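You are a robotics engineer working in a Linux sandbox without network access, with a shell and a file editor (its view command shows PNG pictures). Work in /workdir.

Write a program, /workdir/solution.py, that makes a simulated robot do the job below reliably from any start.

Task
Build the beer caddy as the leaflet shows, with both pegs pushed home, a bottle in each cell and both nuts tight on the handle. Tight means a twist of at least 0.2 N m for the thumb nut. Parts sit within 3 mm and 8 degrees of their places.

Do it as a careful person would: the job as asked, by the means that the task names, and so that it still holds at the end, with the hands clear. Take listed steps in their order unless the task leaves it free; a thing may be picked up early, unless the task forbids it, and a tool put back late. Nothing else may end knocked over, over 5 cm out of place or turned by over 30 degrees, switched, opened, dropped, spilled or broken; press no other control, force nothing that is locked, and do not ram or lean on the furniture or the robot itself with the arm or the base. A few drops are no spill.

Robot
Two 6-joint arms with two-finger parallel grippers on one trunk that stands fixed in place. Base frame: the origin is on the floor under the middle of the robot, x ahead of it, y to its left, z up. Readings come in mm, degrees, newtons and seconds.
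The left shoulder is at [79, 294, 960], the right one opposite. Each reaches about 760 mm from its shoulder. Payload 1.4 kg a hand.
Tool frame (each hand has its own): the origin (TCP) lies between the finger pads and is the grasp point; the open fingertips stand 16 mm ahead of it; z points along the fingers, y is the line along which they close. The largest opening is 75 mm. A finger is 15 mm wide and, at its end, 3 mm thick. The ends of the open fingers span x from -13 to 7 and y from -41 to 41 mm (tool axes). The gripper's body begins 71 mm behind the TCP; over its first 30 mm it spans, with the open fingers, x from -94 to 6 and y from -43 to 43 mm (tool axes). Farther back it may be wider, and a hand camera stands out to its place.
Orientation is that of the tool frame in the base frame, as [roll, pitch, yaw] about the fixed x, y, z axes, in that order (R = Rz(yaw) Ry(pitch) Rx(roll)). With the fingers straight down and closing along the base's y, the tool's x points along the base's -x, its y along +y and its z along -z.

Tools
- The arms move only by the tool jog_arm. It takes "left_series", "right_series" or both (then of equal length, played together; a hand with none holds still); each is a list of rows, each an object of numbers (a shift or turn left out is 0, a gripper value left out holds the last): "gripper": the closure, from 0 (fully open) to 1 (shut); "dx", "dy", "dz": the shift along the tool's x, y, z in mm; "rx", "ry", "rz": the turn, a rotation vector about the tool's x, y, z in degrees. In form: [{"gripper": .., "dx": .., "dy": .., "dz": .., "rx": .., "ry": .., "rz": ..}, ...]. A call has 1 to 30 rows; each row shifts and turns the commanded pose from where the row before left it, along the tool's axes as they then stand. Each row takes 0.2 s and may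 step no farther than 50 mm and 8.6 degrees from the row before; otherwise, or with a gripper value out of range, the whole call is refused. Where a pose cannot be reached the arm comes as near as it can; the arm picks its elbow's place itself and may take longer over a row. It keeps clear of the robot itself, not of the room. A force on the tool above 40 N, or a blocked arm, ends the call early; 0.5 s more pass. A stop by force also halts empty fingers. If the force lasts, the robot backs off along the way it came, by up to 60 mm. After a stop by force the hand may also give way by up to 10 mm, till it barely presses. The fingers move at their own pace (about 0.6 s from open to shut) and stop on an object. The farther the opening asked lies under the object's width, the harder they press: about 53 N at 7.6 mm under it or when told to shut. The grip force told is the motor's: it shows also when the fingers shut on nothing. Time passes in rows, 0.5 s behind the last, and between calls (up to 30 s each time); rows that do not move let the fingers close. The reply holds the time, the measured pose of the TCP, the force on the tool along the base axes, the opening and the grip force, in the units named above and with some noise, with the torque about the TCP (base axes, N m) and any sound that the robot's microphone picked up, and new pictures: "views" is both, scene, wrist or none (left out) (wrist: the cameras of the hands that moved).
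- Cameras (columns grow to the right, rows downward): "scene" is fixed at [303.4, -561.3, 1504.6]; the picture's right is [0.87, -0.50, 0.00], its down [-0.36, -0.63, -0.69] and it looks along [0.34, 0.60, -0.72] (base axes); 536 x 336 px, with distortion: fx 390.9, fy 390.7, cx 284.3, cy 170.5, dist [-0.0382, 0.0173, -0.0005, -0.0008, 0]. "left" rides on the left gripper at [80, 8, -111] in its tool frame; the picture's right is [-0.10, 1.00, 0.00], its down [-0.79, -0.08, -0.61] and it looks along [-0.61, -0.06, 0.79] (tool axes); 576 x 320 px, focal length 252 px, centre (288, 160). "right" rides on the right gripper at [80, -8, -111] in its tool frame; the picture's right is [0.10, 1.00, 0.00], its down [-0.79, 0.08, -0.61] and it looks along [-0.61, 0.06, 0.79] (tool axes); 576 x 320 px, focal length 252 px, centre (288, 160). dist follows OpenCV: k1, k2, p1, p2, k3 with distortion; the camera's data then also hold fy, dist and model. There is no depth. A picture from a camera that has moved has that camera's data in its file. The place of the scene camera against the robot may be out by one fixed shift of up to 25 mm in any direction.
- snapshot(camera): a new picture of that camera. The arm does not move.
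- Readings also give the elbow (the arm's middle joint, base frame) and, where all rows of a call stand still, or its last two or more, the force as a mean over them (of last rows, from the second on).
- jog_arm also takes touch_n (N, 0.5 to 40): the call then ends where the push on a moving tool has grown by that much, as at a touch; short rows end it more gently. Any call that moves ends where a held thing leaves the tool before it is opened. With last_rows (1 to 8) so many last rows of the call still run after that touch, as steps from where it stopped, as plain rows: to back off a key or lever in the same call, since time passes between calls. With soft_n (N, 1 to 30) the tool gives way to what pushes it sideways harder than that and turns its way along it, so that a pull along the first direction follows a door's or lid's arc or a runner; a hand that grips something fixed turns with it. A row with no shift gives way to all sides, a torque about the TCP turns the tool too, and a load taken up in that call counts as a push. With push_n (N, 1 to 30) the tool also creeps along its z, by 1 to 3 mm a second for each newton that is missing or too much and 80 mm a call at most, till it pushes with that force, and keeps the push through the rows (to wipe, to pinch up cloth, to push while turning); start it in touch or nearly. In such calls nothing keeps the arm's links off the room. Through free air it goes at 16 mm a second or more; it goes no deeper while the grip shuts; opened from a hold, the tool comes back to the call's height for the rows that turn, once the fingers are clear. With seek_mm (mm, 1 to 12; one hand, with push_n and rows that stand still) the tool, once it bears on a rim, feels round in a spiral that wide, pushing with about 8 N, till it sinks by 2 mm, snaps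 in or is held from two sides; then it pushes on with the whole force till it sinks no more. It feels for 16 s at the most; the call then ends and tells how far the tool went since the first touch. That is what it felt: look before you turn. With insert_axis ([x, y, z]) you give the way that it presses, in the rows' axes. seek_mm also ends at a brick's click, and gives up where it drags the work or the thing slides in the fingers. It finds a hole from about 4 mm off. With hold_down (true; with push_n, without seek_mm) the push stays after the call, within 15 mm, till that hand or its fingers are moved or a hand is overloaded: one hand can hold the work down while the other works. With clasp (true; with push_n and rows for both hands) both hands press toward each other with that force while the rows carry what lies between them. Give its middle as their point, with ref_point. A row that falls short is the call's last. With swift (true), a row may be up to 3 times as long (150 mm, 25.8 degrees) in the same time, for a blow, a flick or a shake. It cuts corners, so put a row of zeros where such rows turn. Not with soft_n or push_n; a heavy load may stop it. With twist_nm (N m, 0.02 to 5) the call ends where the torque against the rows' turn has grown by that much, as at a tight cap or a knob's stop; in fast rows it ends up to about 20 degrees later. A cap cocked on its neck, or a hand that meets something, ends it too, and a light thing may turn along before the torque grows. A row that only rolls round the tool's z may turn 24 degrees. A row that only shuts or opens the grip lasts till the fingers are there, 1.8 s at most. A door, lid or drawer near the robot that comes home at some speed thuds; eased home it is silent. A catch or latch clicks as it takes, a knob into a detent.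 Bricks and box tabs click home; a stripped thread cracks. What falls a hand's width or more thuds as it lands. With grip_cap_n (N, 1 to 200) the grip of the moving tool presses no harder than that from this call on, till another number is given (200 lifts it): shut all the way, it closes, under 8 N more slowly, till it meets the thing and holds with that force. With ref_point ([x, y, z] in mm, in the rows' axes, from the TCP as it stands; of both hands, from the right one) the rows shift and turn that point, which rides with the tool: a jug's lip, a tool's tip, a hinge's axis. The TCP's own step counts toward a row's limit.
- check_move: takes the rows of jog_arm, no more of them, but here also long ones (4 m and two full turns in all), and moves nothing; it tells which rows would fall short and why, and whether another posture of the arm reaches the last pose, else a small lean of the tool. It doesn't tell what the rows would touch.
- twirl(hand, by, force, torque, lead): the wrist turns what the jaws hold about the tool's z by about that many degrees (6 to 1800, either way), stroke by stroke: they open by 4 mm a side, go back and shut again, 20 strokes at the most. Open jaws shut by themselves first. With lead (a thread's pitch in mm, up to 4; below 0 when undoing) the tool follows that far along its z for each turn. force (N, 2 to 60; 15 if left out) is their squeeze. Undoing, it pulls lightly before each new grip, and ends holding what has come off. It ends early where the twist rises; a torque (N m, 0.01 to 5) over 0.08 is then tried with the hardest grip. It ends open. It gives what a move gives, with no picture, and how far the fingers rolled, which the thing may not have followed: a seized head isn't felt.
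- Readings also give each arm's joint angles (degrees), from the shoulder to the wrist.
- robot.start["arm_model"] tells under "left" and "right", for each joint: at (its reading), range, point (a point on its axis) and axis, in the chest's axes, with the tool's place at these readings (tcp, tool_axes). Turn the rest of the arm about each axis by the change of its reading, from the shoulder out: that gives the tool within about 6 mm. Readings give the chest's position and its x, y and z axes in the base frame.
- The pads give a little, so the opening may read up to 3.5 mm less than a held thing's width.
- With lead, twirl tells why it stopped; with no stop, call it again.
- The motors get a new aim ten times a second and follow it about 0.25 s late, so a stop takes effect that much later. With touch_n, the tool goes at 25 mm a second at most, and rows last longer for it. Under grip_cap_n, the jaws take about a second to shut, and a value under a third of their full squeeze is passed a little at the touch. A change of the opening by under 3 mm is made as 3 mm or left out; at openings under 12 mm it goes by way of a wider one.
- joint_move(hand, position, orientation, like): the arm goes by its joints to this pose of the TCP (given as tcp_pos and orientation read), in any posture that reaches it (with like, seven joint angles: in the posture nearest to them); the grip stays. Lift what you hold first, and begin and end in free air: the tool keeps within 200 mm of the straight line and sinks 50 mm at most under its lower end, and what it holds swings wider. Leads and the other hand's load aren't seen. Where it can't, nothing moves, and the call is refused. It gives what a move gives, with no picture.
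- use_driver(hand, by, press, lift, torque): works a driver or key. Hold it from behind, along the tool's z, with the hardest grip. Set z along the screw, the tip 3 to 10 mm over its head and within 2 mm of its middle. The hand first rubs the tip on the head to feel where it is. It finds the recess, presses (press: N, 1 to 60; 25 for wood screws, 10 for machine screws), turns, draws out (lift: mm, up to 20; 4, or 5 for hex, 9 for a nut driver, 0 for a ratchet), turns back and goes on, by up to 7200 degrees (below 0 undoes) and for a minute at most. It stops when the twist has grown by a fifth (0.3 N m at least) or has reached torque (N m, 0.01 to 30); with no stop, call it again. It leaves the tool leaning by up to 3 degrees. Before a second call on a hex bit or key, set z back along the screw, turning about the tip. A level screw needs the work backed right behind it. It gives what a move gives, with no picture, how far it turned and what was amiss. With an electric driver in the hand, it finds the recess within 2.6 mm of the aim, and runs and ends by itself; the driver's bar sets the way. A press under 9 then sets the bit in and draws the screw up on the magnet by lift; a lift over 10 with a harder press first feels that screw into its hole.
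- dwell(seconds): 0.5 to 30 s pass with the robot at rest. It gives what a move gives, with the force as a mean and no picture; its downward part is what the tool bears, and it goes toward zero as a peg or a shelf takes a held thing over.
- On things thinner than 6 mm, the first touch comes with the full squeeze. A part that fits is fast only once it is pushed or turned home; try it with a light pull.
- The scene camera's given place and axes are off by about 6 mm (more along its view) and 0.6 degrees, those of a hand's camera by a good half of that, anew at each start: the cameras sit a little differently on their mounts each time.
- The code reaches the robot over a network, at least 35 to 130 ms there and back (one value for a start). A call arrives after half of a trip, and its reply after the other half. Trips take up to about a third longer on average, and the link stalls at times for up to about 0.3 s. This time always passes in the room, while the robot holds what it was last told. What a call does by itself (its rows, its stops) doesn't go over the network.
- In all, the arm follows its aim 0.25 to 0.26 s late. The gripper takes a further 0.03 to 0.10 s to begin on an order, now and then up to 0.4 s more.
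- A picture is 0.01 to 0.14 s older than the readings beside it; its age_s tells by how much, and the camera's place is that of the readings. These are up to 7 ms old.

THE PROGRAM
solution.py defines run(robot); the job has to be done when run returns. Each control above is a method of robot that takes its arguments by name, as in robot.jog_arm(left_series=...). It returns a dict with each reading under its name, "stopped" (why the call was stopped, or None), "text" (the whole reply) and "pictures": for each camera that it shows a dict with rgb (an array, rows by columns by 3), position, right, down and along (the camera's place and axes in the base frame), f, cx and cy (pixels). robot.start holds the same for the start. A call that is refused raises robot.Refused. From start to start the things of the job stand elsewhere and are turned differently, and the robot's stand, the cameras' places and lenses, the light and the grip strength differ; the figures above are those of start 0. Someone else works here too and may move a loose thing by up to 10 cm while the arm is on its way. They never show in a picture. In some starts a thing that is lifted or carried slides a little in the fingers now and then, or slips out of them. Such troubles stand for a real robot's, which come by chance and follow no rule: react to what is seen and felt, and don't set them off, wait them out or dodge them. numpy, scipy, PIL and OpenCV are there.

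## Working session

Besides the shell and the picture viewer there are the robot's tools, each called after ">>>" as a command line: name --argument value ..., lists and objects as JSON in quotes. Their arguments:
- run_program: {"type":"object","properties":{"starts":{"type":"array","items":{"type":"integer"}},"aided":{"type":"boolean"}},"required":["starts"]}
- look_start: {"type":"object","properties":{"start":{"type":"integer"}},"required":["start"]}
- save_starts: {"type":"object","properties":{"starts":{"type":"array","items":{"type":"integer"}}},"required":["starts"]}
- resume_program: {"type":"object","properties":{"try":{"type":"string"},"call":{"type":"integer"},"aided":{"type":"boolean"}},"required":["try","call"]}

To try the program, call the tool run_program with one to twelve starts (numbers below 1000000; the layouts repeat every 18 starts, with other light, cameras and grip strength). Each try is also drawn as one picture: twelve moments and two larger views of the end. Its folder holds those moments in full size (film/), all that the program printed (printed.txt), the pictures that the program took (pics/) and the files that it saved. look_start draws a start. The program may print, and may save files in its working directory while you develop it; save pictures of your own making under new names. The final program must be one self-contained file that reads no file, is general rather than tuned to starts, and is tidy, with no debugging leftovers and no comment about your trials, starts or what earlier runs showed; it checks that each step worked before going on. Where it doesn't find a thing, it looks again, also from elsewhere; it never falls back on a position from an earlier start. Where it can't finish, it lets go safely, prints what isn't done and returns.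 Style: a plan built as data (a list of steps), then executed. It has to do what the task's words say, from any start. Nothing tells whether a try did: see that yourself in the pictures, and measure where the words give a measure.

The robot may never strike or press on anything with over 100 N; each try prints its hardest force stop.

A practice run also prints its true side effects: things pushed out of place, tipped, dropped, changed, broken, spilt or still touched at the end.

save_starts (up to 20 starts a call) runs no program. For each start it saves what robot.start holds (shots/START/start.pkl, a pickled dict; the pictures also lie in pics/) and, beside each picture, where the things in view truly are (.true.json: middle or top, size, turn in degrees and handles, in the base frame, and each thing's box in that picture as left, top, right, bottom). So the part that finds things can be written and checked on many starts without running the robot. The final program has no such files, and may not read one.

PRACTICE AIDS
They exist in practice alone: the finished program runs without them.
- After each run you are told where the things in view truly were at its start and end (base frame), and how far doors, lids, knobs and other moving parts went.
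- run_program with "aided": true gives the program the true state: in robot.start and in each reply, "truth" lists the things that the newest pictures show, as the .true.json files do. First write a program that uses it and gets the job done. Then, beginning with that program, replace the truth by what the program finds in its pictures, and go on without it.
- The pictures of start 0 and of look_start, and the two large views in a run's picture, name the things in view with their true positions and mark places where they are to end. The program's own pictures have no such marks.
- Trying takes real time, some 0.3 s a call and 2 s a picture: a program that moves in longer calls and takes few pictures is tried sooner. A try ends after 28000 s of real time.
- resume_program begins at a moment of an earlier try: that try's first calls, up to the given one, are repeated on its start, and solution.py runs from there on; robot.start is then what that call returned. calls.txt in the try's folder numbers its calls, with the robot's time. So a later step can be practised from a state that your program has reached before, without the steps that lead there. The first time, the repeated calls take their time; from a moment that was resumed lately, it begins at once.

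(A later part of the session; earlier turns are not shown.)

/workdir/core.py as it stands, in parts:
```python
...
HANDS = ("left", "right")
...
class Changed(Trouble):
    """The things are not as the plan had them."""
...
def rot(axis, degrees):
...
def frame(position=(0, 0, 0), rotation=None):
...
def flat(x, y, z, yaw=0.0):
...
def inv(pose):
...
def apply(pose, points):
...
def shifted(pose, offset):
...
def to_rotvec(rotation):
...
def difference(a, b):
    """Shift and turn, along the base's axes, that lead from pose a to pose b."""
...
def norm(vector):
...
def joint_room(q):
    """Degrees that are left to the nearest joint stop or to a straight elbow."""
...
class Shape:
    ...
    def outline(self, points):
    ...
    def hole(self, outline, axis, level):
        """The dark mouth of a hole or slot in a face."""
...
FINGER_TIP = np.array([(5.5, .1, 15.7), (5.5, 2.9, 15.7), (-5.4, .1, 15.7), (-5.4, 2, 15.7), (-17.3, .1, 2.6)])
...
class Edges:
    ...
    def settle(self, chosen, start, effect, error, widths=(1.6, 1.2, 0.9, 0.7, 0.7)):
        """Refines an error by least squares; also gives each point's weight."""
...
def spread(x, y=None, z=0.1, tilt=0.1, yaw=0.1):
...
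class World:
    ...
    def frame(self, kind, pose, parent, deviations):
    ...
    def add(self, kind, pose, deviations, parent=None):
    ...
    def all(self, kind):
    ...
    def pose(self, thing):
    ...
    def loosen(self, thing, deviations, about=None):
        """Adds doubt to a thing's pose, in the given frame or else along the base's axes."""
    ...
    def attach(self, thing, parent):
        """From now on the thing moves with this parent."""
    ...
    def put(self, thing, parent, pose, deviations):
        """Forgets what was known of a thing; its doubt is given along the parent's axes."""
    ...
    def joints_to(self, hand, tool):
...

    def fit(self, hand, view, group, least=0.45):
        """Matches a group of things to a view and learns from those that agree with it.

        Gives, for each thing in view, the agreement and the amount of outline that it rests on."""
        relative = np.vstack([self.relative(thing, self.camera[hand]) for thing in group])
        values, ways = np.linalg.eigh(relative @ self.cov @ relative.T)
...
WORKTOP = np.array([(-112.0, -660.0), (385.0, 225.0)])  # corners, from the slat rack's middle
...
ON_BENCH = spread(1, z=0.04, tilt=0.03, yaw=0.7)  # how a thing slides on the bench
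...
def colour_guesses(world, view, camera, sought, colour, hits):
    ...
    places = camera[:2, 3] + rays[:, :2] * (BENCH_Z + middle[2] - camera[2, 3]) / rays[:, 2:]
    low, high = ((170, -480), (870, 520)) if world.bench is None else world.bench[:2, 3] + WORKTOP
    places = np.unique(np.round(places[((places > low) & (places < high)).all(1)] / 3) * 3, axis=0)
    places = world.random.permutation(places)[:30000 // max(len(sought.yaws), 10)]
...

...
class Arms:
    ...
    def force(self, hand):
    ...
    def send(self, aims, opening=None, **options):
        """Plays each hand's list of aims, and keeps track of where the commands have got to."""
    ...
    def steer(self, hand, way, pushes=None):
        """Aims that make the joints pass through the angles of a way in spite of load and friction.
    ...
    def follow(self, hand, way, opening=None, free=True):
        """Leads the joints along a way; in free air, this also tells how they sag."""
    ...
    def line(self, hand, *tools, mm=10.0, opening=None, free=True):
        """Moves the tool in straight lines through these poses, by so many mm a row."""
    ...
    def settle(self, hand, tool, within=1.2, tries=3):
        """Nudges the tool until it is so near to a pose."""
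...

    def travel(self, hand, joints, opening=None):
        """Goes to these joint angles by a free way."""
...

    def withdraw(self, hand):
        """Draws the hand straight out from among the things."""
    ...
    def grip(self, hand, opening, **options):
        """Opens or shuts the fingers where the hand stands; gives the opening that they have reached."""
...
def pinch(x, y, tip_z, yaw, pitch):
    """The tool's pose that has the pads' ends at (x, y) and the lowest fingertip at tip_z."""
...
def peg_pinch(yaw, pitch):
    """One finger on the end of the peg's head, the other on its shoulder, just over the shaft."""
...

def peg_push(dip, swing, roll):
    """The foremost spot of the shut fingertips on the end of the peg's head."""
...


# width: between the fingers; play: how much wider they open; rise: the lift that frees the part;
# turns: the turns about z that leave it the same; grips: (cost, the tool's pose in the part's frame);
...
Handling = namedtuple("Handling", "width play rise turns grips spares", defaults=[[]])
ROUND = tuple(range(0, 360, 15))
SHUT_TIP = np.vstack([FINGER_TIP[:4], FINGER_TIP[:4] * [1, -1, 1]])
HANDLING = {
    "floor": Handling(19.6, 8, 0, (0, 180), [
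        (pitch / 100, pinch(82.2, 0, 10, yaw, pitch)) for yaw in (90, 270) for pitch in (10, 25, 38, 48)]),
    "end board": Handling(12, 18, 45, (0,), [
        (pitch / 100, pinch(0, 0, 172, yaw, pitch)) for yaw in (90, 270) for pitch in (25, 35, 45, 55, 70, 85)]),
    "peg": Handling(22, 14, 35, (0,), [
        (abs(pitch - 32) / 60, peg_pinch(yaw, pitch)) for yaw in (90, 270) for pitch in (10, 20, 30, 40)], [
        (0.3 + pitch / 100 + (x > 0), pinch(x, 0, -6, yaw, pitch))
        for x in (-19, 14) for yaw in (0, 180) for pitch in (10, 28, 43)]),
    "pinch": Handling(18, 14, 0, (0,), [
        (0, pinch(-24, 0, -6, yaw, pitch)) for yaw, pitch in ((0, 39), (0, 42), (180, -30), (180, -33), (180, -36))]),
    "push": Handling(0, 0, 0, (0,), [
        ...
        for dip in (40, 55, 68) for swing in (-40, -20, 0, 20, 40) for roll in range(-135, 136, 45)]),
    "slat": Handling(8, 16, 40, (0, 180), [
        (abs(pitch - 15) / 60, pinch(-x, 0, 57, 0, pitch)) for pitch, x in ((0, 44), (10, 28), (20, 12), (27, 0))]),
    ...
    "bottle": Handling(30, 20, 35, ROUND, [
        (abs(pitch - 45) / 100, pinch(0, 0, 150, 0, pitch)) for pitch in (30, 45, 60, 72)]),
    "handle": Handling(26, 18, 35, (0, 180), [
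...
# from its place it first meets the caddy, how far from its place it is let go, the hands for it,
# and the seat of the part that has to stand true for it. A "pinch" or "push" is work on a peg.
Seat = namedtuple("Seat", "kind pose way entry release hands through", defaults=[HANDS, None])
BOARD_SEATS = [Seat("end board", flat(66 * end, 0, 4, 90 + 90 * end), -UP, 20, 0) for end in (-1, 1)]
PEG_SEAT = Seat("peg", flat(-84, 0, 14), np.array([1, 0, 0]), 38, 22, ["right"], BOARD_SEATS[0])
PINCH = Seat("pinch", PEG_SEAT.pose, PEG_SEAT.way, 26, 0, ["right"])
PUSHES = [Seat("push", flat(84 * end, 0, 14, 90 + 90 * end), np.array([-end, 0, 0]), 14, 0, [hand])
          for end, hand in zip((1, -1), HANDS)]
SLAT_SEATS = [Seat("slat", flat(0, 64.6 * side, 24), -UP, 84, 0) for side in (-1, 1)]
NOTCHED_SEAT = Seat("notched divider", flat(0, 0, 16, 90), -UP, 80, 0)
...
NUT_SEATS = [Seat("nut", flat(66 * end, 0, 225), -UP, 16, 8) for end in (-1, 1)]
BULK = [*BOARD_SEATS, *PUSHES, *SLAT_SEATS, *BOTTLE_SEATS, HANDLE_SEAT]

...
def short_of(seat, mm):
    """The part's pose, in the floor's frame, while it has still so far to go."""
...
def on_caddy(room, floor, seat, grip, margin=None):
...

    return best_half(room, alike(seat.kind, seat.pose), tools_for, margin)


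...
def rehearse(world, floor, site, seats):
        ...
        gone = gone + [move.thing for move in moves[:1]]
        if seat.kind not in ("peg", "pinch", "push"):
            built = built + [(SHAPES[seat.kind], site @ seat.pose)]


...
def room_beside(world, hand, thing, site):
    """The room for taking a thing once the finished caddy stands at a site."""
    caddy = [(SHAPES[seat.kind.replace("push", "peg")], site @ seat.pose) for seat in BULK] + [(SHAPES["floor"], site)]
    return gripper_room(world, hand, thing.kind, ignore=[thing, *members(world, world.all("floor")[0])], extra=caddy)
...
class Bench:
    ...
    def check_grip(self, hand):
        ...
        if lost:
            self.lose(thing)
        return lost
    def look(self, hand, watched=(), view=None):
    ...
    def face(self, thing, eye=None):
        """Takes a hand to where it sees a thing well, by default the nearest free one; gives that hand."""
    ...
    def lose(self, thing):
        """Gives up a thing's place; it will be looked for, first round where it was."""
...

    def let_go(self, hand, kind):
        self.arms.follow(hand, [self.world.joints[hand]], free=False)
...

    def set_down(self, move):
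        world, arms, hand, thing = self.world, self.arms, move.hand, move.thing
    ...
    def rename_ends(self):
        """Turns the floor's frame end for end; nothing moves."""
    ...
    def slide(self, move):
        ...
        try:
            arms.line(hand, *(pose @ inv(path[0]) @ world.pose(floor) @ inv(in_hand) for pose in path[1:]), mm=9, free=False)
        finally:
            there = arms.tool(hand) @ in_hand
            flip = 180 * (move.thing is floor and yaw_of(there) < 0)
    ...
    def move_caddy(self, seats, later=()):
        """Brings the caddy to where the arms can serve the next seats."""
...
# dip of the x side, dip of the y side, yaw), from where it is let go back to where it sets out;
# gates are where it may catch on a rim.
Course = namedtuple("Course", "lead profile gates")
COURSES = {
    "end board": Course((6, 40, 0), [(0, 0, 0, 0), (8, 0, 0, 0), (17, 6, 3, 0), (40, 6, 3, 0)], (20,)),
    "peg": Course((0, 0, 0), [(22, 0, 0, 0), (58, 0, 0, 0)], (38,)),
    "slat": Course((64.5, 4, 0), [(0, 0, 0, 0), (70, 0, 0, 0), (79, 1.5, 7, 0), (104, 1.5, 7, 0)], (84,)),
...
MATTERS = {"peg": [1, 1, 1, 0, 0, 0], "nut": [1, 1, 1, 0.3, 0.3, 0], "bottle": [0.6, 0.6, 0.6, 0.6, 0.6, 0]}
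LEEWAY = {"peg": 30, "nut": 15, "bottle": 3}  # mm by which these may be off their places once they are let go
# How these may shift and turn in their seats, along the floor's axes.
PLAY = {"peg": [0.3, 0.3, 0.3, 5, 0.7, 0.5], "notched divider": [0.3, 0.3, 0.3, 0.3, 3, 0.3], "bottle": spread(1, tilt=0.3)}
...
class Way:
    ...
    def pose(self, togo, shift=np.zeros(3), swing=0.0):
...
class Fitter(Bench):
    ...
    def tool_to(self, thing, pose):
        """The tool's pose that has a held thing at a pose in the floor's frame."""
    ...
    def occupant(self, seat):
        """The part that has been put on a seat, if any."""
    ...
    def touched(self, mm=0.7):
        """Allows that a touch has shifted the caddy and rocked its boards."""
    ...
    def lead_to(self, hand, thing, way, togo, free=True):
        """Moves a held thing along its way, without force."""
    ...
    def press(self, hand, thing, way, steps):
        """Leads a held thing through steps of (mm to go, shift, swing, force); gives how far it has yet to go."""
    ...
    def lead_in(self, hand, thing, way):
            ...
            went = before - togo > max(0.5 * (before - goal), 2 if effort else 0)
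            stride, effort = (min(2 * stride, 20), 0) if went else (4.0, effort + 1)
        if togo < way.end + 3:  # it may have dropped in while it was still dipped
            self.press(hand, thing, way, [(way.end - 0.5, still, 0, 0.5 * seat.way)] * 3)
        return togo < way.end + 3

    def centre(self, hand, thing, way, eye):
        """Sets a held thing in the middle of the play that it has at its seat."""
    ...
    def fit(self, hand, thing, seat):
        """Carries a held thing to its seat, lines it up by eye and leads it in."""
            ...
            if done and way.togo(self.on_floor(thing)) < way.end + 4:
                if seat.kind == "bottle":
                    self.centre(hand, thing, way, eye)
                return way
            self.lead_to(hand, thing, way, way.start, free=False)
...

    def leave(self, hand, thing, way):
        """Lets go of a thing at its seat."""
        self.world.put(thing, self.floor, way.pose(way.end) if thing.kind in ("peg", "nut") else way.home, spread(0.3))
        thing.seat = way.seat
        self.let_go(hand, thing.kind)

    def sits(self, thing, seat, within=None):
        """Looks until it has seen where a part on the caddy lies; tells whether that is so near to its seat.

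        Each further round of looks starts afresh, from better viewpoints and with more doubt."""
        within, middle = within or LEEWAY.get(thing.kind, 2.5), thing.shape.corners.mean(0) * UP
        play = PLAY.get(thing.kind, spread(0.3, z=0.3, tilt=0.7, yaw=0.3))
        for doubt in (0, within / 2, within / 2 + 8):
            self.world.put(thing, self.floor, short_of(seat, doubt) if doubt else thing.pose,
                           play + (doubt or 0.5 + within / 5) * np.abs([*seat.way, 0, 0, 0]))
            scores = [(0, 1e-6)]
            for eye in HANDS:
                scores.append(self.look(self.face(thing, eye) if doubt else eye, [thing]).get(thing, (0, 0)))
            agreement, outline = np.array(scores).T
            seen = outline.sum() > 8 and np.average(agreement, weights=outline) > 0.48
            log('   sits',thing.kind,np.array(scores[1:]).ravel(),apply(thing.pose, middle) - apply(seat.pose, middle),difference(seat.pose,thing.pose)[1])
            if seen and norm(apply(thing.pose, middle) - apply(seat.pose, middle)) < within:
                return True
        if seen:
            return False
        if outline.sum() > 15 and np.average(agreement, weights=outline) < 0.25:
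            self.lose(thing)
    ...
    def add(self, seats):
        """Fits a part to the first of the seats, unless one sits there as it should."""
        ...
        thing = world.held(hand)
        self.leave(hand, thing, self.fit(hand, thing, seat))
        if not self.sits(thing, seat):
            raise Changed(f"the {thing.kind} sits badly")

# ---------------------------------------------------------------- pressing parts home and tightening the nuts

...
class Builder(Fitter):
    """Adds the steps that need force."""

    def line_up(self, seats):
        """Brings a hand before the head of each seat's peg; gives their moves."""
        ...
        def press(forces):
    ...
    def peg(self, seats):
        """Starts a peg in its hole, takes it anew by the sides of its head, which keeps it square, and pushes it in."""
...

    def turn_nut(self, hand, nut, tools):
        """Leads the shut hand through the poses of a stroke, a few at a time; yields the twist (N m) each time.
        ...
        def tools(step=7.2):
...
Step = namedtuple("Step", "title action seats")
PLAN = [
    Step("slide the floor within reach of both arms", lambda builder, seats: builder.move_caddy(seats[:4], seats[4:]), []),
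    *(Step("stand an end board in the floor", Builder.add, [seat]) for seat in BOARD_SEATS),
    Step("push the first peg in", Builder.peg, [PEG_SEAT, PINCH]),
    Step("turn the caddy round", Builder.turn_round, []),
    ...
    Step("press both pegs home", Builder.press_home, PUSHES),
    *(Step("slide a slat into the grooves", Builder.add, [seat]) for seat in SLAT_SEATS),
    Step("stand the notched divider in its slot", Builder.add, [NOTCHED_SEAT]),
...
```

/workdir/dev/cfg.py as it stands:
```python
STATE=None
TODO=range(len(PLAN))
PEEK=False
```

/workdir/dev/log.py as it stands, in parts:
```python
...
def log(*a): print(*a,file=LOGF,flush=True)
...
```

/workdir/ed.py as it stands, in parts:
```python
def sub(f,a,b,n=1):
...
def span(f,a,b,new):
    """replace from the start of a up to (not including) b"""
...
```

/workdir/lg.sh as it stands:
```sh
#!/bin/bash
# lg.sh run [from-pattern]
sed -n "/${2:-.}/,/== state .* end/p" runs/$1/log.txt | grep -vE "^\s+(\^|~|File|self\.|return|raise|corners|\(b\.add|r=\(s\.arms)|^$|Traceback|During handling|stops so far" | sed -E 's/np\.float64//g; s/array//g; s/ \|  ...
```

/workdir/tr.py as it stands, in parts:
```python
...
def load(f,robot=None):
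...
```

```bash
cd /workdir && W=150 ./lg.sh 036_start6 "== state 334" | grep -v "look \|  move " | head -64
```

```text
== state 334 t=560.0 step 6 True
[334 560s] slide (([427., 12., 740.]), 121)
[334 560s] grasp ('right', 'end board', ([460., -63., 744.]), (0.8))
 move 341 right rows 8 err [-0.4 -9. 1.2] [-1.4 0.1 -1.1] F [-0.4 -1.8 -1.6] w 11.5
[345 609s] slide (([427., 12., 740.]), 120)
[345 609s] grasp ('right', 'end board', ([465., -62., 745.]), (0.7))
 move 352 right rows 8 err [ 1.3 -9.3 1.1] [-1.8 -0.4 -0.3] F [-2.8 -3.1 -0.9] w 11.5
[356 652s] slide (([427., 12., 740.]), 123)
[356 652s] grasp ('right', 'end board', ([465., -62., 745.]), (0.8))
 move 363 right rows 8 err [ 1.7 -10.2 1.1] [-1.5 -0.4 -1.7] F [-0.7 -2.6 0. ] w 11.5
[367 696s] slide (([427., 12., 740.]), 122)
[367 696s] grasp ('right', 'end board', ([468., -61., 745.]), (0.7))
 move 376 right rows 8 err [ 2.8 -10.4 0.9] [-1.5 -0.3 -1. ] F [-1.2 -4.5 -0.3] w 11.5
[380 741s] slide (([427., 12., 740.]), 120)
[380 741s] grasp ('right', 'end board', ([467., -60., 745.]), (0.7))
 move 388 right rows 8 err [ 1.9 -6.5 -0.4] [-1.6 -0.7 0.9] F [-1.1 -2.9 1.4] w 11.5
[392 786s] slide (([427., 12., 740.]), 121)
[392 786s] grasp ('right', 'end board', ([467., -60., 745.]), (0.7))
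 move 400 right rows 8 err [ 1.5 -7.5 -0.1] [-1.4 -0.4 -0.1] F [-2.4 -3.4 -0.8] w 11.5
[404 830s] slide (([427., 12., 740.]), 121)
[404 830s] grasp ('right', 'end board', ([466., -60., 745.]), (0.7))
 move 410 right rows 1 err [-0.1 -3.2 -1.7] [-0.5 0.2 -0.2] F [-0.5 -0.9 -0.7] w 29.4
 move 413 right rows 8 err [ 2.6 -9.1 -0.2] [-1.6 -0.3 -0.7] F [-2.3 -3.9 0.3] w 11.5
[417 875s] slide (([427., 12., 740.]), 121)
[417 875s] grasp ('right', 'end board', ([466., -60., 745.]), (0.7))
 move 426 right rows 8 err [ 1.9 -8.4 -0.5] [-1.4 -0.6 -0.2] F [ 0. -1.8 0.1] w 11.5
[430 921s] slide (([427., 12., 740.]), 136)
[430 921s] grasp ('right', 'end board', ([399., 54., 744.]), (0.8))
[430 921s] rest left
 move 439 right rows 8 err [ 4.6 -2.2 0.6] [ 0. -0.6 -2. ] F [1.5 0.2 0.6] w 11.5
[443 971s] grasp ('left', 'slat', ([402., 223., 744.]), (2.3))
[451 982s] fit ('left', 'slat')
[451 982s] rest right
 move 454 left rows 21 err [ 2.7 0. -2.4] [ 0.3 -0.2 0. ] F [ 1.7 -1. 0.2] w 7.1
 before watch togo 101.8 off [-2.5 -2.1 0. ] turn [ 0.1 -0.2 -0.2] sd [2.38 2.63 2.33 1.48 1.38 0.37]
 after watch togo 99.5 off [-1.4 -2.2 0. ] turn [-0.2 0.1 0.1] sd [0.19 0.27 0.4 0.13 0.12 0.09]
 move 461 left rows 2 err [ 2.7 -2.6 1.8] [-0.4 -0.5 0.1] F [ 1.1 -0.6 -0.3] w 7.1
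 move 462 left rows 2 err [ 3.6 0.5 -0.1] [-0. -0.7 -0. ] F [ 2.7 -1.7 0.6] w 7.1
 lead_in [-1 1 1] togo 85.5 off [-2.7 -3.7 0. ] turn [-0.5 0.5 -0.1] sd [0.38 0.4 0.42 0.1 0.1 0.1 ]
 press 463 rows 4 goal 81.5 f 0.5 -> togo 80.3 off [-1.6 1.2 0. ] turn [ 0.1 -0.1 -0.2] F [ 1.8 -0.2 0.1]
 press 464 rows 5 goal 72.3 f 0.5 -> togo 71.2 off [-0.6 0.2 0. ] turn [1.1 0.2 0. ] F [ 3.1 -0.3 0. ]
 press 465 rows 8 goal 55.2 f 0.5 -> togo 52.9 off [0.1 0.4 0. ] turn [ 0.1 -0.3 0.1] F [ 2.2 -0.9 -0.8]
 press 466 rows 9 goal 32.9 f 0.5 -> togo 31.1 off [ 0.1 -0.7 0. ] turn [ 0.2 0. -0.3] F [ 1.3 0.8 -0.5]
 press 467 rows 9 goal 11.1 f 0.5 -> togo 9.6 off [0.7 1. 0. ] turn [-0. -0. 0.1] F [ 0.9 -0.1 0.1]
 press 468 rows 6 goal -1.5 f 0.5 -> togo -0.3 off [ 0.8 -1.1 0. ] turn [ 0. 0. -0.] F [-0.6 0.1 2.7]
 press 469 rows 3 goal -0.5 f 0.5 -> togo -0.1 off [0.3 0.9 0. ] turn [ 0.1 0. -0.2] F [-0.9 0.9 -0.1]
[470 1012s] leave ('left', 'slat')
 sits slat [ 0.69 39.38 0.61 4.31] [ 0.1 0.3 -0.27] [ 0.06 0.04 179.67]
== state 475 t=1017.5 step 7 True
[475 1018s] slide (([427., 11., 740.]), 116)
[475 1018s] grasp ('right', 'end board', ([478., -45., 745.]), (0.8))
[475 1018s] rest left
 move 484 right rows 8 err [ 1.5 -1. 1.2] [-0.6 -0.6 1.6] F [ 1.5 -0.2 0.1] w 11.5
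[488 1067s] grasp ('left', 'slat', ([454., 223., 744.]), (2.3))
[496 1079s] fit ('left', 'slat')
[496 1079s] rest right
 before watch togo 104.4 off [-2.2 -1. 0. ] turn [ 0.5 -0.2 -0.1] sd [2.01 2.96 2.18 1.78 1. 0.37]
 after watch togo 102.6 off [-1.7 1.5 0. ] turn [ 0.1 -0.1 0. ] sd [0.15 0.17 0.17 0.11 0.11 0.11]
 move 506 left rows 4 err [-0.6 -2.2 2.9] [-0.3 -0. -0.1] F [ 1.1 -1.2 0.3] w 6.8
 lead_in [-1 -1 1] togo 87.6 off [-2.5 -1.8 0. ] turn [-0.1 0.5 0.3] sd [0.4 0.43 0.38 0.11 0.13 0.15]
 press 511 rows 4 goal 83.6 f 0.5 -> togo 82.3 off [-0. 0.8 0. ] turn [ 0. -0.1 -0.2] F [ 1.2 -0.8 0.1]
 press 512 rows 5 goal 74.3 f 0.5 -> togo 72.1 off [ 2.3 -0.5 0. ] turn [-1.7 0.1 -0.1] F [-3.1 1.2 -0.9]
 press 513 rows 8 goal 56.1 f 0.5 -> togo 52.7 off [0.4 0.3 0. ] turn [ 0.1 -0.2 0.1] F [ 0.2 -0.6 0.7]
 press 514 rows 9 goal 32.7 f 0.5 -> togo 30.7 off [ 0.9 -0.3 0. ] turn [-0. -0. -0.1] F [ 0.8 -0.4 -0.1]
```

```bash
cd /workdir && grep -hE "centre|sits bottle|fit .*bottle|leave .*bottle" runs/036_start6/log.txt runs/036_start11/log.txt | cut -c1-150; grep -A14 "step 18\|step 17 True" runs/036_start6/log.txt | grep -v "look " | head -30 | cut -c1-150; grep -E "^   nut|^stroke" runs/036_start6/log.txt | cut -c1-100 | awk 'NR%4==1'
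```

```text
[606 1262s] fit ('left', 'bottle')
   centre [-0.81 -0.95  0.11]
   centre [-0.32  0.13  0.51]
[629 1295s] leave ('left', 'bottle')
   sits bottle [ 0.78 53.59  0.79 70.62] [-0.02 -1.86 -0.  ] [   0.47    0.46 -180.  ]
[663 1348s] fit ('right', 'bottle')
   centre [-0.01 -1.06  0.74]
   centre [-1.65 -2.45  1.93]
   centre [-0.21  1.36  1.49]
[691 1389s] leave ('right', 'bottle')
   sits bottle [ 0.87 17.77  0.65 50.  ] [-1.05  3.47 -0.31] [ -0.44  -0.2  -30.  ]
   sits bottle [ 0.65  7.78  0.73 64.49] [-1.88  2.05  0.18] [-0.49  0.35 -0.  ]
[711 1425s] fit ('right', 'bottle')
   centre [2.43 0.82 0.89]
   centre [ 2.83 -1.3   0.64]
   centre [3.02 0.18 0.62]
[741 1477s] leave ('right', 'bottle')
   sits bottle [ 0.77 19.05  0.66 52.87] [-1.51 -3.33  0.09] [   0.75   -0.18 -135.  ]
   sits bottle [ 0.8  21.56  0.8  29.47] [-1.3  -2.95  0.15] [ 0.41 -0.3  -0.  ]
   sits bottle [ 0.61 14.79  0.55 33.52] [-0.08  0.76  8.  ] [-0.22 -0.23 -0.  ]
   sits bottle [ 0.66 15.39  0.53 32.75] [-0.07  0.98  8.07] [-0.47 -0.31  0.  ]
   sits bottle [ 0.7  47.3   0.78 53.19] [-1.96 -2.23  0.37] [ 0.59 -0.26  0.  ]
[772 1528s] fit ('right', 'bottle')
   centre [0.97 0.68 1.01]
   centre [1.07 0.99 0.98]
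   centre [ 1.13 -0.64  1.59]
[800 1570s] leave ('right', 'bottle')
   sits bottle [ 0.79 45.92  0.59 44.72] [-1.33  1.47  0.38] [  0.36  -0.46 -60.  ]
[627 1057s] fit ('left', 'bottle')
   centre [-0.47  1.05 -0.21]
   centre [ 1.1   1.51 -0.39]
   centre [ 2.05  2.28 -0.33]
[651 1088s] leave ('left', 'bottle')
   sits bottle [ 0.77 53.78  0.79 65.15] [ 0.94  2.54 -0.14] [   0.4    -0.07 -180.  ]
[669 1115s] fit ('right', 'bottle')
[688 1148s] leave ('right', 'bottle')
   sits bottle [ 0.94 10.32  0.72 47.86] [-1.98  0.19 -0.14] [ -0.24  -0.11 -30.  ]
[703 1168s] fit ('right', 'bottle')
   centre [ 7.77  5.4  -3.08]
   centre [ 7.86  5.12 -2.93]
   centre [ 7.14  4.38 -3.49]
[733 1220s] leave ('right', 'bottle')
   sits bottle [ 0.73 32.69  0.66 45.58] [-1.32 -0.32 -0.06] [   0.7     0.11 -135.  ]
== state 903 t=1725.0 step 17 True
stroke right 145.0 [90, 80, 70, 60, 50, 40, 30, 20, 10, 0, -10, -20, -30]
[903 1725s] rest left
   nut [-66.1   -0.56 231.39] [-1.42 -2.35  1.14]
      twist -0.15 0.00 [3.4 1.2 2.6] [-1.14 -1.38  0.83] 24.2
      twist -0.08 0.10 [2.4 0.7 3.3] [-0.98 -0.41  0.47] 24.2
      twist -0.09 0.04 [2.  1.6 1.8] [-1.05 -0.61  0.4 ] 24.2
      twist -0.05 0.05 [-0.2  0.5  3.8] [-1.25 -0.23  0.4 ] 24.2
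      twist -0.04 0.06 [-2.3 -1.6  1.9] [-1.67  0.63 -0.22] 24.2
      twist -0.02 0.04 [-1.6 -0.9  1.1] [-1.75  1.04 -0.12] 24.2
      twist -0.02 0.04 [-1.8 -1.2  1.6] [-1.59  1.14 -0.11] 24.2
--
== state 1160 t=2068.3 step 18 True
stroke left 155.0 [30, 20, 10, 0, -10, -20, -30, -40, -50, -60, -70, -80, -90, -100]
[1160 2068s] rest right
   nut [ 65.3    0.01 231.82] [ 0.31 -0.75 -0.1 ]
      twist -0.09 0.04 [ 1.4 -1.2  2.3] [-0.4  -0.39 -0.52] 24.5
      twist -0.08 0.03 [ 1.6 -0.7  1.8] [ 0.12 -0.63 -0.49] 24.5
      twist -0.02 0.02 [ 0.6 -2.4  2.2] [ 0.06 -0.61 -0.39] 24.5
      twist 0.02 0.01 [2.4 0.  2.9] [-0.43  0.25 -0.45] 24.5
      twist 0.01 0.00 [ 1.5 -0.2  2.7] [-0.37 -0.06 -0.38] 24.5
      twist -0.01 0.00 [-1.6  1.5  0.3] [-0.17 -0.05 -0.56] 24.5
      twist 0.01 0.02 [-0.4  0.9  0.5] [ 0.05  0.59 -0.71] 24.5
      twist 0.01 0.01 [-1.   0.9  0.8] [-0.25  0.78 -0.76] 24.5
stroke right 145.0 [90, 80, 70, 60, 50, 40, 30, 20, 10, 0, -10, -20, -30]
   nut [-66.2   -0.74 230.53] [-2.38  0.8  -1.07]
   nut [-66.14  -0.79 229.29] [-0.83  0.31  0.04]
   nut [-66.19  -0.75 227.99] [-1.26 -1.24 -0.3 ]
   nut [-66.28  -0.76 226.73] [ 0.3  -0.29 -0.8 ]
   nut [-66.29  -0.77 225.24] [-1.64 -1.15  0.81]
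   nut [ 65.57  -0.12 231.45] [ 0.37  1.66 -1.18]
   nut [ 65.54  -0.08 230.04] [-0.72 -0.12 -0.12]
   nut [ 65.61   0.05 229.26] [-0.14  1.15  0.1 ]
   nut [ 65.6    0.24 227.1 ] [-0.24  0.01  0.15]
stroke right 137.0 [100, 90, 80, 70, 60, 50, 40, 30, 20, 10, 0, -10, -20, -30]
```

```bash
cd /workdir && ls runs/036_start6 | grep -vE "^(o|w|s)[0-9]{4}"; ls runs/036_start6/film runs/036_start6/pics | head -30; cat runs/036_start6/printed.txt | head; tail -22 runs/036_start6/log.txt; ls runs
```

```text
calls.pkl
calls.txt
film
film.png
log.txt
pics
printed.txt
solution.py
runs/036_start6/film:
00_0s.png
01_61s.png
02_119s.png
03_188s.png
04_333s.png
05_524s.png
06_861s.png
07_1061s.png
08_1308s.png
09_1618s.png
10_1988s.png
11_2421s.png

runs/036_start6/pics:
000_left.json
000_left.png
000_right.json
000_right.png
000_scene.json
000_scene.png
003_left.json
003_left.png
005_right.json
005_right.png
008_right.json
008_right.png
011_right.json
011_right.png
013_right.json
13: the bottle sits badly
real 2811 cpu 665
[1421 2417s] rest right
   look 1423 right 0.1s  | missing
== state 1423 t=2420.8 end
bottle [383.8  16.8 764.5] 57.9 0.8
handle [429.4   7.2 949.8] -62.2 0.4
peg [388.8  81.5 753.6] -61.6 11.1
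peg [467.3 -68.9 753.2] 118.2 5.4
nut [461.2 -51.  965.5] 117.9 0.6
slat rack [455.6 222.1 740.2] 0.4 0.2
slat [485.6  36.9 763.8] -62.4 0.2
slat [371.5 -23.1 764.4] -62.2 0.2
forked divider [428.9   6.6 764.6] -61.8 0.6
board rack [638.3 242.  740.8] 0.7 0.5
end board [398.   63.9 744.6] -62.6 0.4
end board [460.1 -52.  744.6] 118.0 0.3
floor [428.6   6.3 740.1] 117.9 0.2
divider stand [ 461.2 -304.2  740.1] 0.3 0.1
notched divider [428.2   6.3 756.4] 28.1 0.1
nut [398.5  64.8 965.8] 117.9 0.3
bottle [472.9  -4.2 763.9] -62.1 0.3
bottle [439.3  45.7 764.1] 117.9 0.4
bottle [417.4 -36.6 764.5] 117.9 0.7
002_start1
003_start3
004_start3
005_start5
006_start5
007_start5
008_start1
009_start1
010_start0
010_start2
010_start9
011_start0
011_start2
012_start0
013_start0
014_start0
015_start0
016_start0
017_start0
018_start0
019_start0
020_start0
021_start0
022_start0
023_start0
024_start0
025_start0
026_start0
027_start0
028_start1
028_start2
028_start3
028_start4
028_start5
028_start6
028_start7
028_start8
029_start2
030_start2
031_start2
032_start1
032_start2
032_start3
032_start4
032_start5
032_start6
032_start7
032_start8
033_start6
033_start9
034_start0
034_start10
034_start11
034_start12
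034_start13
034_start14
034_start15
034_start16
034_start17
034_start21
034_start6
034_start9
035_start14
036_start11
036_start6
```

```bash
cd /workdir && cat u11.py; grep -E "sits peg|push |pinch" runs/036_start6/log.txt | cut -c1-120; cat > u15.py <<'E'
from tr import *
import core,sys
for f in sorted(glob.glob(f'runs/{sys.argv[1]}/s*.pkl')):
    b,n=load(f); w=b.world
    print(n,[ (t.pose[:3,3].round(1), to_rotvec(t.pose[:3,:3]@rot('z',-180*(t.pose[0,3]>0))).round(1)) for t in w.all('peg') if t.seat])
E
python u15.py 036_start6
```

```text
from tr import *
import sys
ims=[]
for a in sys.argv[2:]:
    d,ns=a.split(':')
    for n in map(int,ns.split(',')):
        w,hand,view,watched=loadview(f'runs/{d}/w{n:04d}.pkl')
        t=watched[0]; c=view.project(apply(inv(w.pose(w.camera[hand])),apply(w.pose(t),eval(sys.argv[1])))[None])[0]
        o=cv2.imread(f'runs/{d}/o{n:04d}.jpg'); x,y=int(863-c[0]*1.5),int(479-c[1]*1.5)
        o=np.pad(o,((70,70),(70,70),(0,0))); im=cv2.resize(o[y:y+140,x:x+140],(420,420),interpolation=cv2.INTER_CUBIC); cv2.putText(im,f'{d} {n} {hand}',(4,18),0,0.6,(0,255,255),2); ims.append(im)
sheet(ims,4,'v/a.png')
   sits peg [ 0.    0.    0.61 39.28] [-20.65  -0.35  -0.08] [-12.98  -1.17   0.08]
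   pinch 20.406266072170567 17.1 [  0. 138.   0.]
      push 1 [15.33] [-1.1 -1.  -1.8]
      push 1 [13.26] [-1.2 -1.8  1. ]
      push 1 [12.26] [-2.9 -2.   0.9]
      push 2 [7.73] [ 1.5 -2.5  2.5]
      push 2 [1.06] [ 1.9 -1.3 -0.4]
      push 2 [-0.37] [ 1.6 -2.2  0.7]
      push 3 [-2.53] [ 2.2 -4.9  5.4]
      push 3 [-2.72] [-1.2 -4.3  3.9]
      push [-1.58] [-5.2 -2.8  3.2]
   sits peg [ 0.    0.    0.79 26.61] [-0.73  0.01 -0.34] [-0.28 -0.59 -0.35]
   sits peg [ 0.    0.    0.66 30.4 ] [-19.47   0.26  -0.4 ] [ 0.92 -1.48 -0.36]
   pinch 19.437926737507468 17.1 [  0. 138.   0.]
      push 1 [17.46] [ 3.   1.1 -0.9]
      push 1 [15.77] [ 2.9 -1.7  0.5]
      push 1 [14.32] [ 1.3 -0.6  1.2]
      push 2 [12.38] [ 1.3 -1.8 -0.4]
      push 2 [10.71] [ 2.6 -2.  -0.3]
      push 2 [8.97] [ 3.7 -1.3 -0.2]
      push 2 [7.52] [ 3.8 -0.7 -0.4]
      push 3 [3.23] [ 4.1 -1.8  0.6]
      push 3 [1.37] [ 3.9 -2.1 -0.3]
      push 3 [0.53] [ 3.2 -2.8  3.6]
      push [1.85] [ 4.1 -1.2  0.4]
   sits peg [ 0.    0.    0.75 17.58] [-1.69  0.04 -0.38] [ 1.51 -0.54 -0.07]
      push 1 [24.85 26.72] [-1.5  1.1 -0.1] [ 2.3  0.3 -0.2]
      push 1 [18.45 19.2 ] [-0.8  0.8 -0.5] [ 1.9 -0.3 -0.3]
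      push 1 [ 9.98 12.73] [0.  0.6 0.8] [ 3.  -0.4 -1.5]
      push 1 [1.36 5.26] [-0.7  0.1 -0.4] [ 1.9  0.1 -1.6]
      push 1 [0.14 1.36] [-0.6  2.7  0.2] [ 2.7 -0.3 -0.6]
      push 1 [-0.23  0.67] [ 0.4  1.  -1.1] [ 2.7 -1.8 -0.8]
      push 2 [-0.78  0.13] [ 0.7  1.7 -1.1] [ 2.4 -2.6 -1. ]
      push 3 [-1.21 -0.51] [-0.8  2.5 -1.3] [ 2. -4. -2.]
      push [-0.91 -0.31] [-2.1  3.1 -1.1] [ 2.6 -3.4 -1.7]
   sits peg [ 0.62 14.17  0.    0.  ] [ 1.32 -0.29  0.08] [-5.9  -0.39 -0.22]
   sits peg [ 0.    0.    0.61 33.06] [-0.5   0.93 -0.56] [-0.43 -1.15  0.61]
10 []
43 []
76 []
149 [(array([-84.7,   0. ,  13.7]), array([-0.3, -0.6, -0.3]))]
212 [(array([86. ,  0.1, 13.5]), array([ 0.2,  0.8, -0.5]))]
302 [(array([85.9,  0.1, 13.5]), array([ 0.2,  0.8, -0.5])), (array([-85.7,   0. ,  13.6]), array([ 1.5, -0.5, -0.1]))]
334 [(array([85.4, -0.4, 14.1]), array([-6.2, -0.5, -0.2])), (array([-84.5,   0.9,  13.4]), array([-0.4, -1.2,  0.6]))]
475 [(array([84.4, -0.5, 13.8]), array([-8.7, -0.3, -0.4])), (array([-84.4,   1.2,  13.3]), array([-0.7, -1. ,  0.3]))]
523 [(array([84.4, -0.5, 13.8]), array([-8.6, -0.3, -0.4])), (array([-84.4,   1.3,  13.4]), array([-2.1, -0.7,  0.3]))]
557 [(array([84.7, -0.3, 13.9]), array([-8.9, -0.2,  0.1])), (array([-84.5,   1. ,  13.1]), array([-3.9, -0.7,  0.4]))]
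595 [(array([84.8, -0.2, 13.9]), array([-9.3, -0.2,  0.3])), (array([-84.5,   1.1,  13.1]), array([-5.2, -0.7,  0.3]))]
634 [(array([84.8, -0.2, 13.9]), array([-9.3, -0.1,  0.3])), (array([-84.5,   1.1,  13.1]), array([-5.2, -0.7,  0.3]))]
701 [(array([84.9, -0.1, 13.8]), array([-11.4,   0.1,   0.3])), (array([-84.5,   1. ,  13.1]), array([-5.1, -0.7,  0.3]))]
754 [(array([85. ,  0. , 13.7]), array([-11.5,   0.1,   0.4])), (array([-84.5,   1. ,  13.1]), array([-5.2, -0.7,  0.3]))]
762 [(array([85. ,  0. , 13.6]), array([-11.6,   0.1,   0.5])), (array([-84.5,   1. ,  13. ]), array([-5.4, -0.6,  0.3]))]
805 [(array([85. , -0. , 13.6]), array([-11.6,   0.4,   0.7])), (array([-84.5,   1. ,  13. ]), array([-5.4, -0.6,  0.3]))]
840 [(array([85.1, -0. , 13.6]), array([-11.6,   0.4,   0.7])), (array([-84.5,   1. ,  13. ]), array([-5.4, -0.6,  0.3]))]
872 [(array([85.1, -0. , 13.6]), array([-11.5,   0.4,   0.7])), (array([-84.5,   1. ,  13. ]), array([-5.4, -0.6,  0.3]))]
903 [(array([85.1,  0. , 13.6]), array([-11.5,   0.4,   0.7])), (array([-84.5,   1. ,  13. ]), array([-5.5, -0.6,  0.3]))]
1160 [(array([85.1,  0. , 13.6]), array([-11.5,   0.4,   0.7])), (array([-84.5,   1. ,  13. ]), array([-5.5, -0.6,  0.3]))]
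1400 [(array([85.1,  0.1, 13.6]), array([-11.4,   0.5,   0.7])), (array([-84.5,   1. ,  13. ]), array([-5.5, -0.6,  0.3]))]
1416 [(array([85.1,  0.1, 13.6]), array([-11.4,   0.5,   0.7])), (array([-84.5,   1. ,  13. ]), array([-5.5, -0.6,  0.3]))]
1423 [(array([85.1,  0.1, 13.6]), array([-11.3,   0.5,   0.6])), (array([-84.5,   1. ,  13. ]), array([-5.6, -0.6,  0.3]))]
```

```bash
cd /workdir && cat > dev/x3.py <<'E'
def pull_test(b):
    w=b.world; A=b.arms
    move,=b.line_up([PINCH]); hand=move.hand
    log('peg',move.thing.pose[:3,3])
    togo=(PINCH.pose-move.thing.pose)[:3,3]@PINCH.way
    tool=w.pose(b.floor)@short_of(PINCH,togo)@move.grip
    A.line(hand,tool,mm=4); A.settle(hand,tool,1.5,2); A.grip(hand,0)
    way=w.pose(b.floor)[:3,:3]@PINCH.way; t0=A.tool(hand); spot=apply(inv(move.grip),(-24,0,0))
    for f in (0.5,1,1.5,2,2.5,3):
        g=shifted(A.tool(hand),-1*way)
        A.send({hand:A.steer(hand,[w.joints_to(hand,g)]*3,[(spot,-f*way)]*3)[0]})
        d=(A.tool(hand)-t0)[:3,3]; log('pull',f,round(d@way,1),d,A.force(hand))
        if d@way<-8: break
    A.follow(hand,[w.joints[hand]],free=False); A.grip(hand,32); A.withdraw(hand)
    b.touched(3); w.loosen(move.thing,np.r_[np.abs(way)*5,0,0,0]); b.look(hand,[move.thing]); b.look(b.face(move.thing,hand),[move.thing]); log('peg',move.thing.pose[:3,3],w.pose(b.floor)[:3,3])
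E
cat build.py; printf 'STATE="/workdir/runs/036_start6/s0334.pkl"\nTODO=["pull_test(b)"]\nPEEK=False\n' > dev/cfg.py; python build.py log cfg x3 e2
```

```text
import glob,sys
src=''.join(open(f).read() for f in sorted(glob.glob('/workdir/src/p*.py')))
open('/workdir/core.py','w').write(src)
if len(sys.argv)>1:
    if sys.argv[1]=='final': open('/workdir/solution.py','w').write(src)
    else: open('/workdir/solution.py','w').write(src+'\n\n'+''.join(open('/workdir/dev/'+a+'.py').read()+'\n' for a in sys.argv[1:]))
```

>>> resume_program --try "036_start6" --call 334

```text
start 6: the program ran to its end; ended at 593 s after 20 calls; force stops 0; side effects: none; picture: runs/037_start6/film.png
truly, at the start (base frame, mm): caddy floor middle [599.0, -48.0, 752.0], turned -91.0 degrees; end board middle [645.0, 272.0, 862.0], turned -90.0 degrees; locking peg middle [546.0, -201.0, 749.0], turned -105.0 degrees; side slat middle [410.0, 220.0, 780.0], turned -90.0 degrees; end board middle [645.0, 208.0, 862.0], turned 90.0 degrees; locking peg middle [485.0, -221.0, 749.0], turned -67.0 degrees; side slat middle [462.0, 220.0, 780.0], turned -90.0 degrees; notched divider middle [465.0, -305.0, 780.0], turned 0.0 degrees; forked divider middle [514.0, 220.0, 776.0], turned -90.0 degrees; handle bar middle [471.0, 22.0, 748.0], turned 102.0 degrees; stubby bottle middle [710.0, -188.0, 824.0], turned 90.0 degrees; stubby bottle middle [736.0, -71.0, 824.0], turned 11.0 degrees; stubby bottle middle [627.0, -282.0, 824.0], turned 27.0 degrees; stubby bottle middle [405.0, -195.0, 824.0], turned 124.0 degrees; thumb nut middle [484.0, -396.0, 747.0], turned 67.0 degrees; thumb nut middle [446.0, -105.0, 747.0], turned 68.0 degrees
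truly, at the end (base frame, mm): caddy floor middle [436.0, -8.0, 752.0], turned 118.0 degrees; end board middle [467.0, -66.0, 863.0], turned 118.0 degrees; locking peg middle [479.0, -90.0, 754.0], turned -72.0 degrees; side slat middle [410.0, 220.0, 780.0], turned -90.0 degrees; end board middle [406.0, 51.0, 862.0], turned -62.0 degrees; locking peg middle [397.0, 67.0, 754.0], turned 20.0 degrees; side slat middle [462.0, 220.0, 780.0], turned -90.0 degrees; notched divider middle [465.0, -305.0, 780.0], turned 0.0 degrees; forked divider middle [514.0, 220.0, 776.0], turned -90.0 degrees; handle bar middle [477.0, 373.0, 748.0], turned -172.0 degrees; stubby bottle middle [710.0, -188.0, 824.0], turned 90.0 degrees; stubby bottle middle [736.0, -71.0, 824.0], turned 11.0 degrees; stubby bottle middle [720.0, -284.0, 824.0], turned 33.0 degrees; stubby bottle middle [618.0, 82.0, 824.0], turned 164.0 degrees; thumb nut middle [484.0, -396.0, 747.0], turned 67.0 degrees; thumb nut middle [594.0, -246.0, 747.0], turned 73.0 degrees
real 22 cpu 2
```

```bash
cd /workdir && grep -E "^pull|^peg" runs/037_start6/log.txt
```

```text
peg [-83.93   0.33  12.76]
pull 0.5 -1.0 [ 0.2  -0.99 -0.88] [-3.  -0.8  0. ]
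pull 1 -4.6 [ 1.81 -4.26 -0.87] [0.1 0.5 0.3]
pull 1.5 -9.4 [ 3.52 -8.81 -1.14] [-0.3  0.8  2.2]
peg [-93.86   0.55  12.77] [429.85  -5.11 740.04]
peg [390.   70.5 754.3] -62.2 6.2
peg [473.5 -88.2 752.7] 118.7 1.4
```

```bash
cd /workdir && cp -r src src_036 && cat ed.py && cat > e60.py <<'E'
from ed import *
span('p8','def peg_push(','# width: between','')
sub('p8','SHUT_TIP = np.vstack([FINGER_TIP[:4], FINGER_TIP[:4] * [1, -1, 1]])\n','')
span('p8','    "peg": Handling(','    "slat": Handling(','''    "peg": Handling(22, 14, 35, (0,), [
        (0, pinch(-24, 0, -6, yaw, pitch)) for yaw, pitch in ((0, 39), (0, 42), (180, -30), (180, -33), (180, -36))], [
        *((abs(pitch - 32) / 60, peg_pinch(yaw, pitch)) for yaw in (90, 270) for pitch in (10, 20, 30, 40)),
        *((pitch / 100 + (x > 0), pinch(x, 0, -6, yaw, pitch))
          for x in (-19, 14) for yaw in (0, 180) for pitch in (10, 28, 43))]),
''')
sub('p8','for pitch in (30, 45, 60, 72)]),','for pitch in (30, 45, 60, 72)], [\n        (1.0, pinch(0, 0, 150, 0, 86))]),')
sub('p8',' A "pinch" or "push" is work on a peg.','')
span('p8','PEG_SEAT = ','SLAT_SEATS','''PEG_SEAT = Seat("peg", flat(-84, 0, 14), np.array([1, 0, 0]), 38, 0, ["right"], BOARD_SEATS[0])
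FAR_PEG_SEAT = Seat("peg", flat(84, 0, 14, 180), np.array([-1, 0, 0]), 38, 0, [])
''')
sub('p8','*PUSHES,','PEG_SEAT, FAR_PEG_SEAT,')
sub('p8','seat.kind not in ("peg", "pinch", "push")','seat.kind != "peg"')
sub('p8','seat.kind.replace("push", "peg")','seat.kind')

span('p9','    def let_go(','    def set_down(','''    def release(self, hand, kind):
        """Takes the strain off an arm and opens its fingers."""
        self.arms.follow(hand, [self.world.joints[hand]], free=False)
        self.arms.grip(hand, HANDLING[kind].width + HANDLING[kind].play)

    def let_go(self, hand, kind):
        self.release(hand, kind)
        self.arms.withdraw(hand)

''')
sub('p9','''        try:
            arms.line(hand, *(pose @ inv(path[0]) @ world.pose(floor) @ inv(in_hand) for pose in path[1:]), mm=9, free=False)
''','''        try:
            arms.drag(hand, [pose @ inv(path[0]) @ world.pose(floor) @ inv(in_hand) for pose in path[1:]])
''')
sub('p7','''    def travel(''','''    def drag(self, hand, tools):
        """Moves the tool through some poses against the drag of what it slides, aiming beyond the last by its lag."""
        aim = tools[-1]
        self.line(hand, *tools, mm=9, free=False)
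        for _ in range(2):
            shift, turn = difference(self.tool(hand), tools[-1])
            aim = frame(aim[:3, 3] + np.clip(shift, -10, 10) * [1, 1, 0], rot("z", np.clip(turn[2], -3, 3)) @ aim[:3, :3])
            if norm(shift[:2]) > 3 and joint_room(self.world.joints_to(hand, aim)) > 0:
                self.line(hand, aim, mm=4, free=False)

    def travel(''')

sub('pa','''# gates are where it may catch on a rim.
Course = namedtuple("Course", "lead profile gates")''','''# gates are where it may catch on a rim; force (N) is the last push that it gets.
Course = namedtuple("Course", "lead profile gates force", defaults=[0.5])''')
sub('pa','[(22, 0, 0, 0), (58, 0, 0, 0)], (38,)),','[(0, 0, 0, 0), (58, 0, 0, 0)], (38, 18), 2.0),')
sub('pa','LEEWAY = {"peg": 30, "nut": 15, "bottle": 3}','LEEWAY = {"peg": 2.2, "nut": 15, "bottle": 2.8}')
sub('pa','''            stride, effort = (min(2 * stride, 20), 0) if went else (4.0, effort + 1)
        if togo < way.end + 3:  # it may have dropped in while it was still dipped
            self.press(hand, thing, way, [(way.end - 0.5, still, 0, 0.5 * seat.way)] * 3)
''','''            stride, effort = min(2 * stride, 20) if went and togo < goal + 2.5 else 4.0, 0 if went else effort + 1
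        if togo < way.end + 3:  # it may have dropped in while it was still dipped
            self.press(hand, thing, way, [(way.end - 0.5, still, 0, way.course.force * seat.way)] * 3)
''')
span('pa','    def centre(','    def fit(','')
sub('pa','''                if seat.kind == "bottle":
                    self.centre(hand, thing, way, eye)
''','')
span('pa','    def leave(','    def sits(','''    def leave(self, hand, thing, way):
        """Opens the fingers on a thing that is at its seat."""
        self.world.put(thing, self.floor, way.pose(way.end) if thing.kind == "nut" else way.home, spread(0.3))
        thing.seat = way.seat
        self.release(hand, thing.kind)

    def centre(self, hand, bottle, way):
        """Lifts a bottle that stands between the open fingers over to the middle of its cell, if it is off it.

        Only while a bottle stands free does its cap tell where its foot is."""
        world, arms = self.world, self.arms
        for _ in range(3):
            world.loosen(bottle, 1.5 * ON_BENCH)
            for eye in HANDS:
                self.look(eye, [bottle])
            log('   centre',bottle.pose[:3,3]-way.home[:3,3])
            if norm((bottle.pose - way.home)[:2, 3]) < 1.9:
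                return
            world.attach(bottle, world.tool[hand])
            bottle.seat = None
            arms.grip(hand, 0)
            arms.settle(hand, self.tool_to(bottle, way.pose(3)), 0.5, 4)
            self.lead_to(hand, bottle, way, -1, free=False)
            self.leave(hand, bottle, way)

''')
sub('pa','''        play = PLAY.get(thing.kind, spread(0.3, z=0.3, tilt=0.7, yaw=0.3))
''','''        play, found = PLAY.get(thing.kind, spread(0.3, z=0.3, tilt=0.7, yaw=0.3)), []
''')
span('pa','            agreement, outline = np.array(scores).T','            self.lose(thing)','''            agreements, outline = np.array(scores).T
            agreement = np.average(agreements, weights=outline)
            log('   sits',thing.kind,np.array(scores[1:]).ravel(),apply(thing.pose, middle) - apply(seat.pose, middle),difference(seat.pose,thing.pose)[1])
            if outline.sum() > 8 and agreement > 0.48:
                if norm(apply(thing.pose, middle) - apply(seat.pose, middle)) < within:
                    return True
                found.append((agreement, thing.pose))
        if found:
            thing.pose = max(found, key=lambda entry: entry[0])[1]
            return False
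        if outline.sum() > 15 and agreement < 0.25:
''')
sub('pa','''        self.leave(hand, thing, self.fit(hand, thing, seat))
''','''        way = self.fit(hand, thing, seat)
        self.leave(hand, thing, way)
        if thing.kind == "bottle":
            self.centre(hand, thing, way)
        self.arms.withdraw(hand)
''')

sub('pb','pressing parts home and tightening the nuts','the pegs, the nuts, and coping with mishaps')
span('pb','    """Adds the steps that need force."""','    def turn_nut(','''    """Adds the steps that are more than fitting one part."""

    def turn_round(self, seats):
        """Turns the caddy end for end, so that the right hand gets at the other peg's hole."""
        if self.occupant(PEG_SEAT):
            self.rename_ends()
        self.move_caddy(seats[:5], seats[5:])

    def lock(self, seats):
        """Fits the near peg and makes sure of the far one; if that has crept out, the caddy is turned round for it."""
        self.add(seats)
        far = self.occupant(FAR_PEG_SEAT)
        if not (far and self.sits(far, FAR_PEG_SEAT)):
            self.turn_round(seats)
            raise Changed("the other peg is no longer home")

''')
span('pc','    Step("push the first peg in"','    *(Step("slide a slat','''    Step("push the first peg home", Builder.add, [PEG_SEAT]),
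    Step("turn the caddy round", Builder.turn_round, []),
    Step("push the second peg home", Builder.lock, [PEG_SEAT]),
''')
sub('pc','seats[:4], seats[4:]','seats[:3], seats[3:]')
sub('p5','world.bench[:2, 3] + WORKTOP\n','world.bench[:2, 3] + WORKTOP + [(0, 0), (15, 0)]\n')
E
python e60.py && python build.py && python -c "import core; print(len(core.PLAN))" && cat m4.py | head -40
```

```text
def sub(f,a,b,n=1):
    f='/workdir/'+(f if '/' in f else [x for x in __import__('glob').glob('src/%s*'%f)][0]); s=open(f).read(); assert a in s,(f,a); open(f,'w').write(s.replace(a,b,n))
def span(f,a,b,new):
    """replace from the start of a up to (not including) b"""
    f='/workdir/'+(f if '/' in f else [x for x in __import__('glob').glob('src/%s*'%f)][0]); s=open(f).read(); i=s.index(a); j=s.index(b,i+1) if b else len(s); open(f,'w').write(s[:i]+new+s[j:])
20
from mock import *
import traceback
def dump(o,f):
    class P(pickle.Pickler):
        def persistent_id(s,x):
            if isinstance(x,Shape): return ('S',[k for k,v in SHAPES.items() if v is x][0])
            if isinstance(x,type) and getattr(core,x.__name__,None) is x and x.__module__=='core': return ('C',x.__name__)
    with open(f,'wb') as h: P(h).dump(o)
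if __name__=='__main__':
  for s in eval(sys.argv[1]):
    b=make(s,Builder); t=time.time(); out=''
    try:
        for i,st in enumerate(PLAN[:int(sys.argv[2])]):
            for k in range(3):
                try: st.action(b,seats_from(i)); break
                except Changed as e: b.ev.append('(%s)'%e)
            b.ev.append('[%d]'%i)
    except (Trouble,Changed) as e:
        tb=e.__traceback__; fr=[]; loc={}
        while tb: fr.append(tb.tb_frame.f_code.co_name); loc.update({k:v for k,v in tb.tb_frame.f_locals.items() if k in('start','goal','hand','opening','tools')}); tb=tb.tb_next
        out='FAIL %s %s'%(e,'>'.join(fr[1:])); dump((b.world,loc,b.reserved),f'mk/{s}.pkl')
    print(s,'%.0fs cpu, %.0fs sim'%(time.time()-t,b.rows*.2),re.sub(r'\[\d+\] ','',' '.join(b.ev)).replace('bottle','b').replace('handle','h'),out,flush=True)
```

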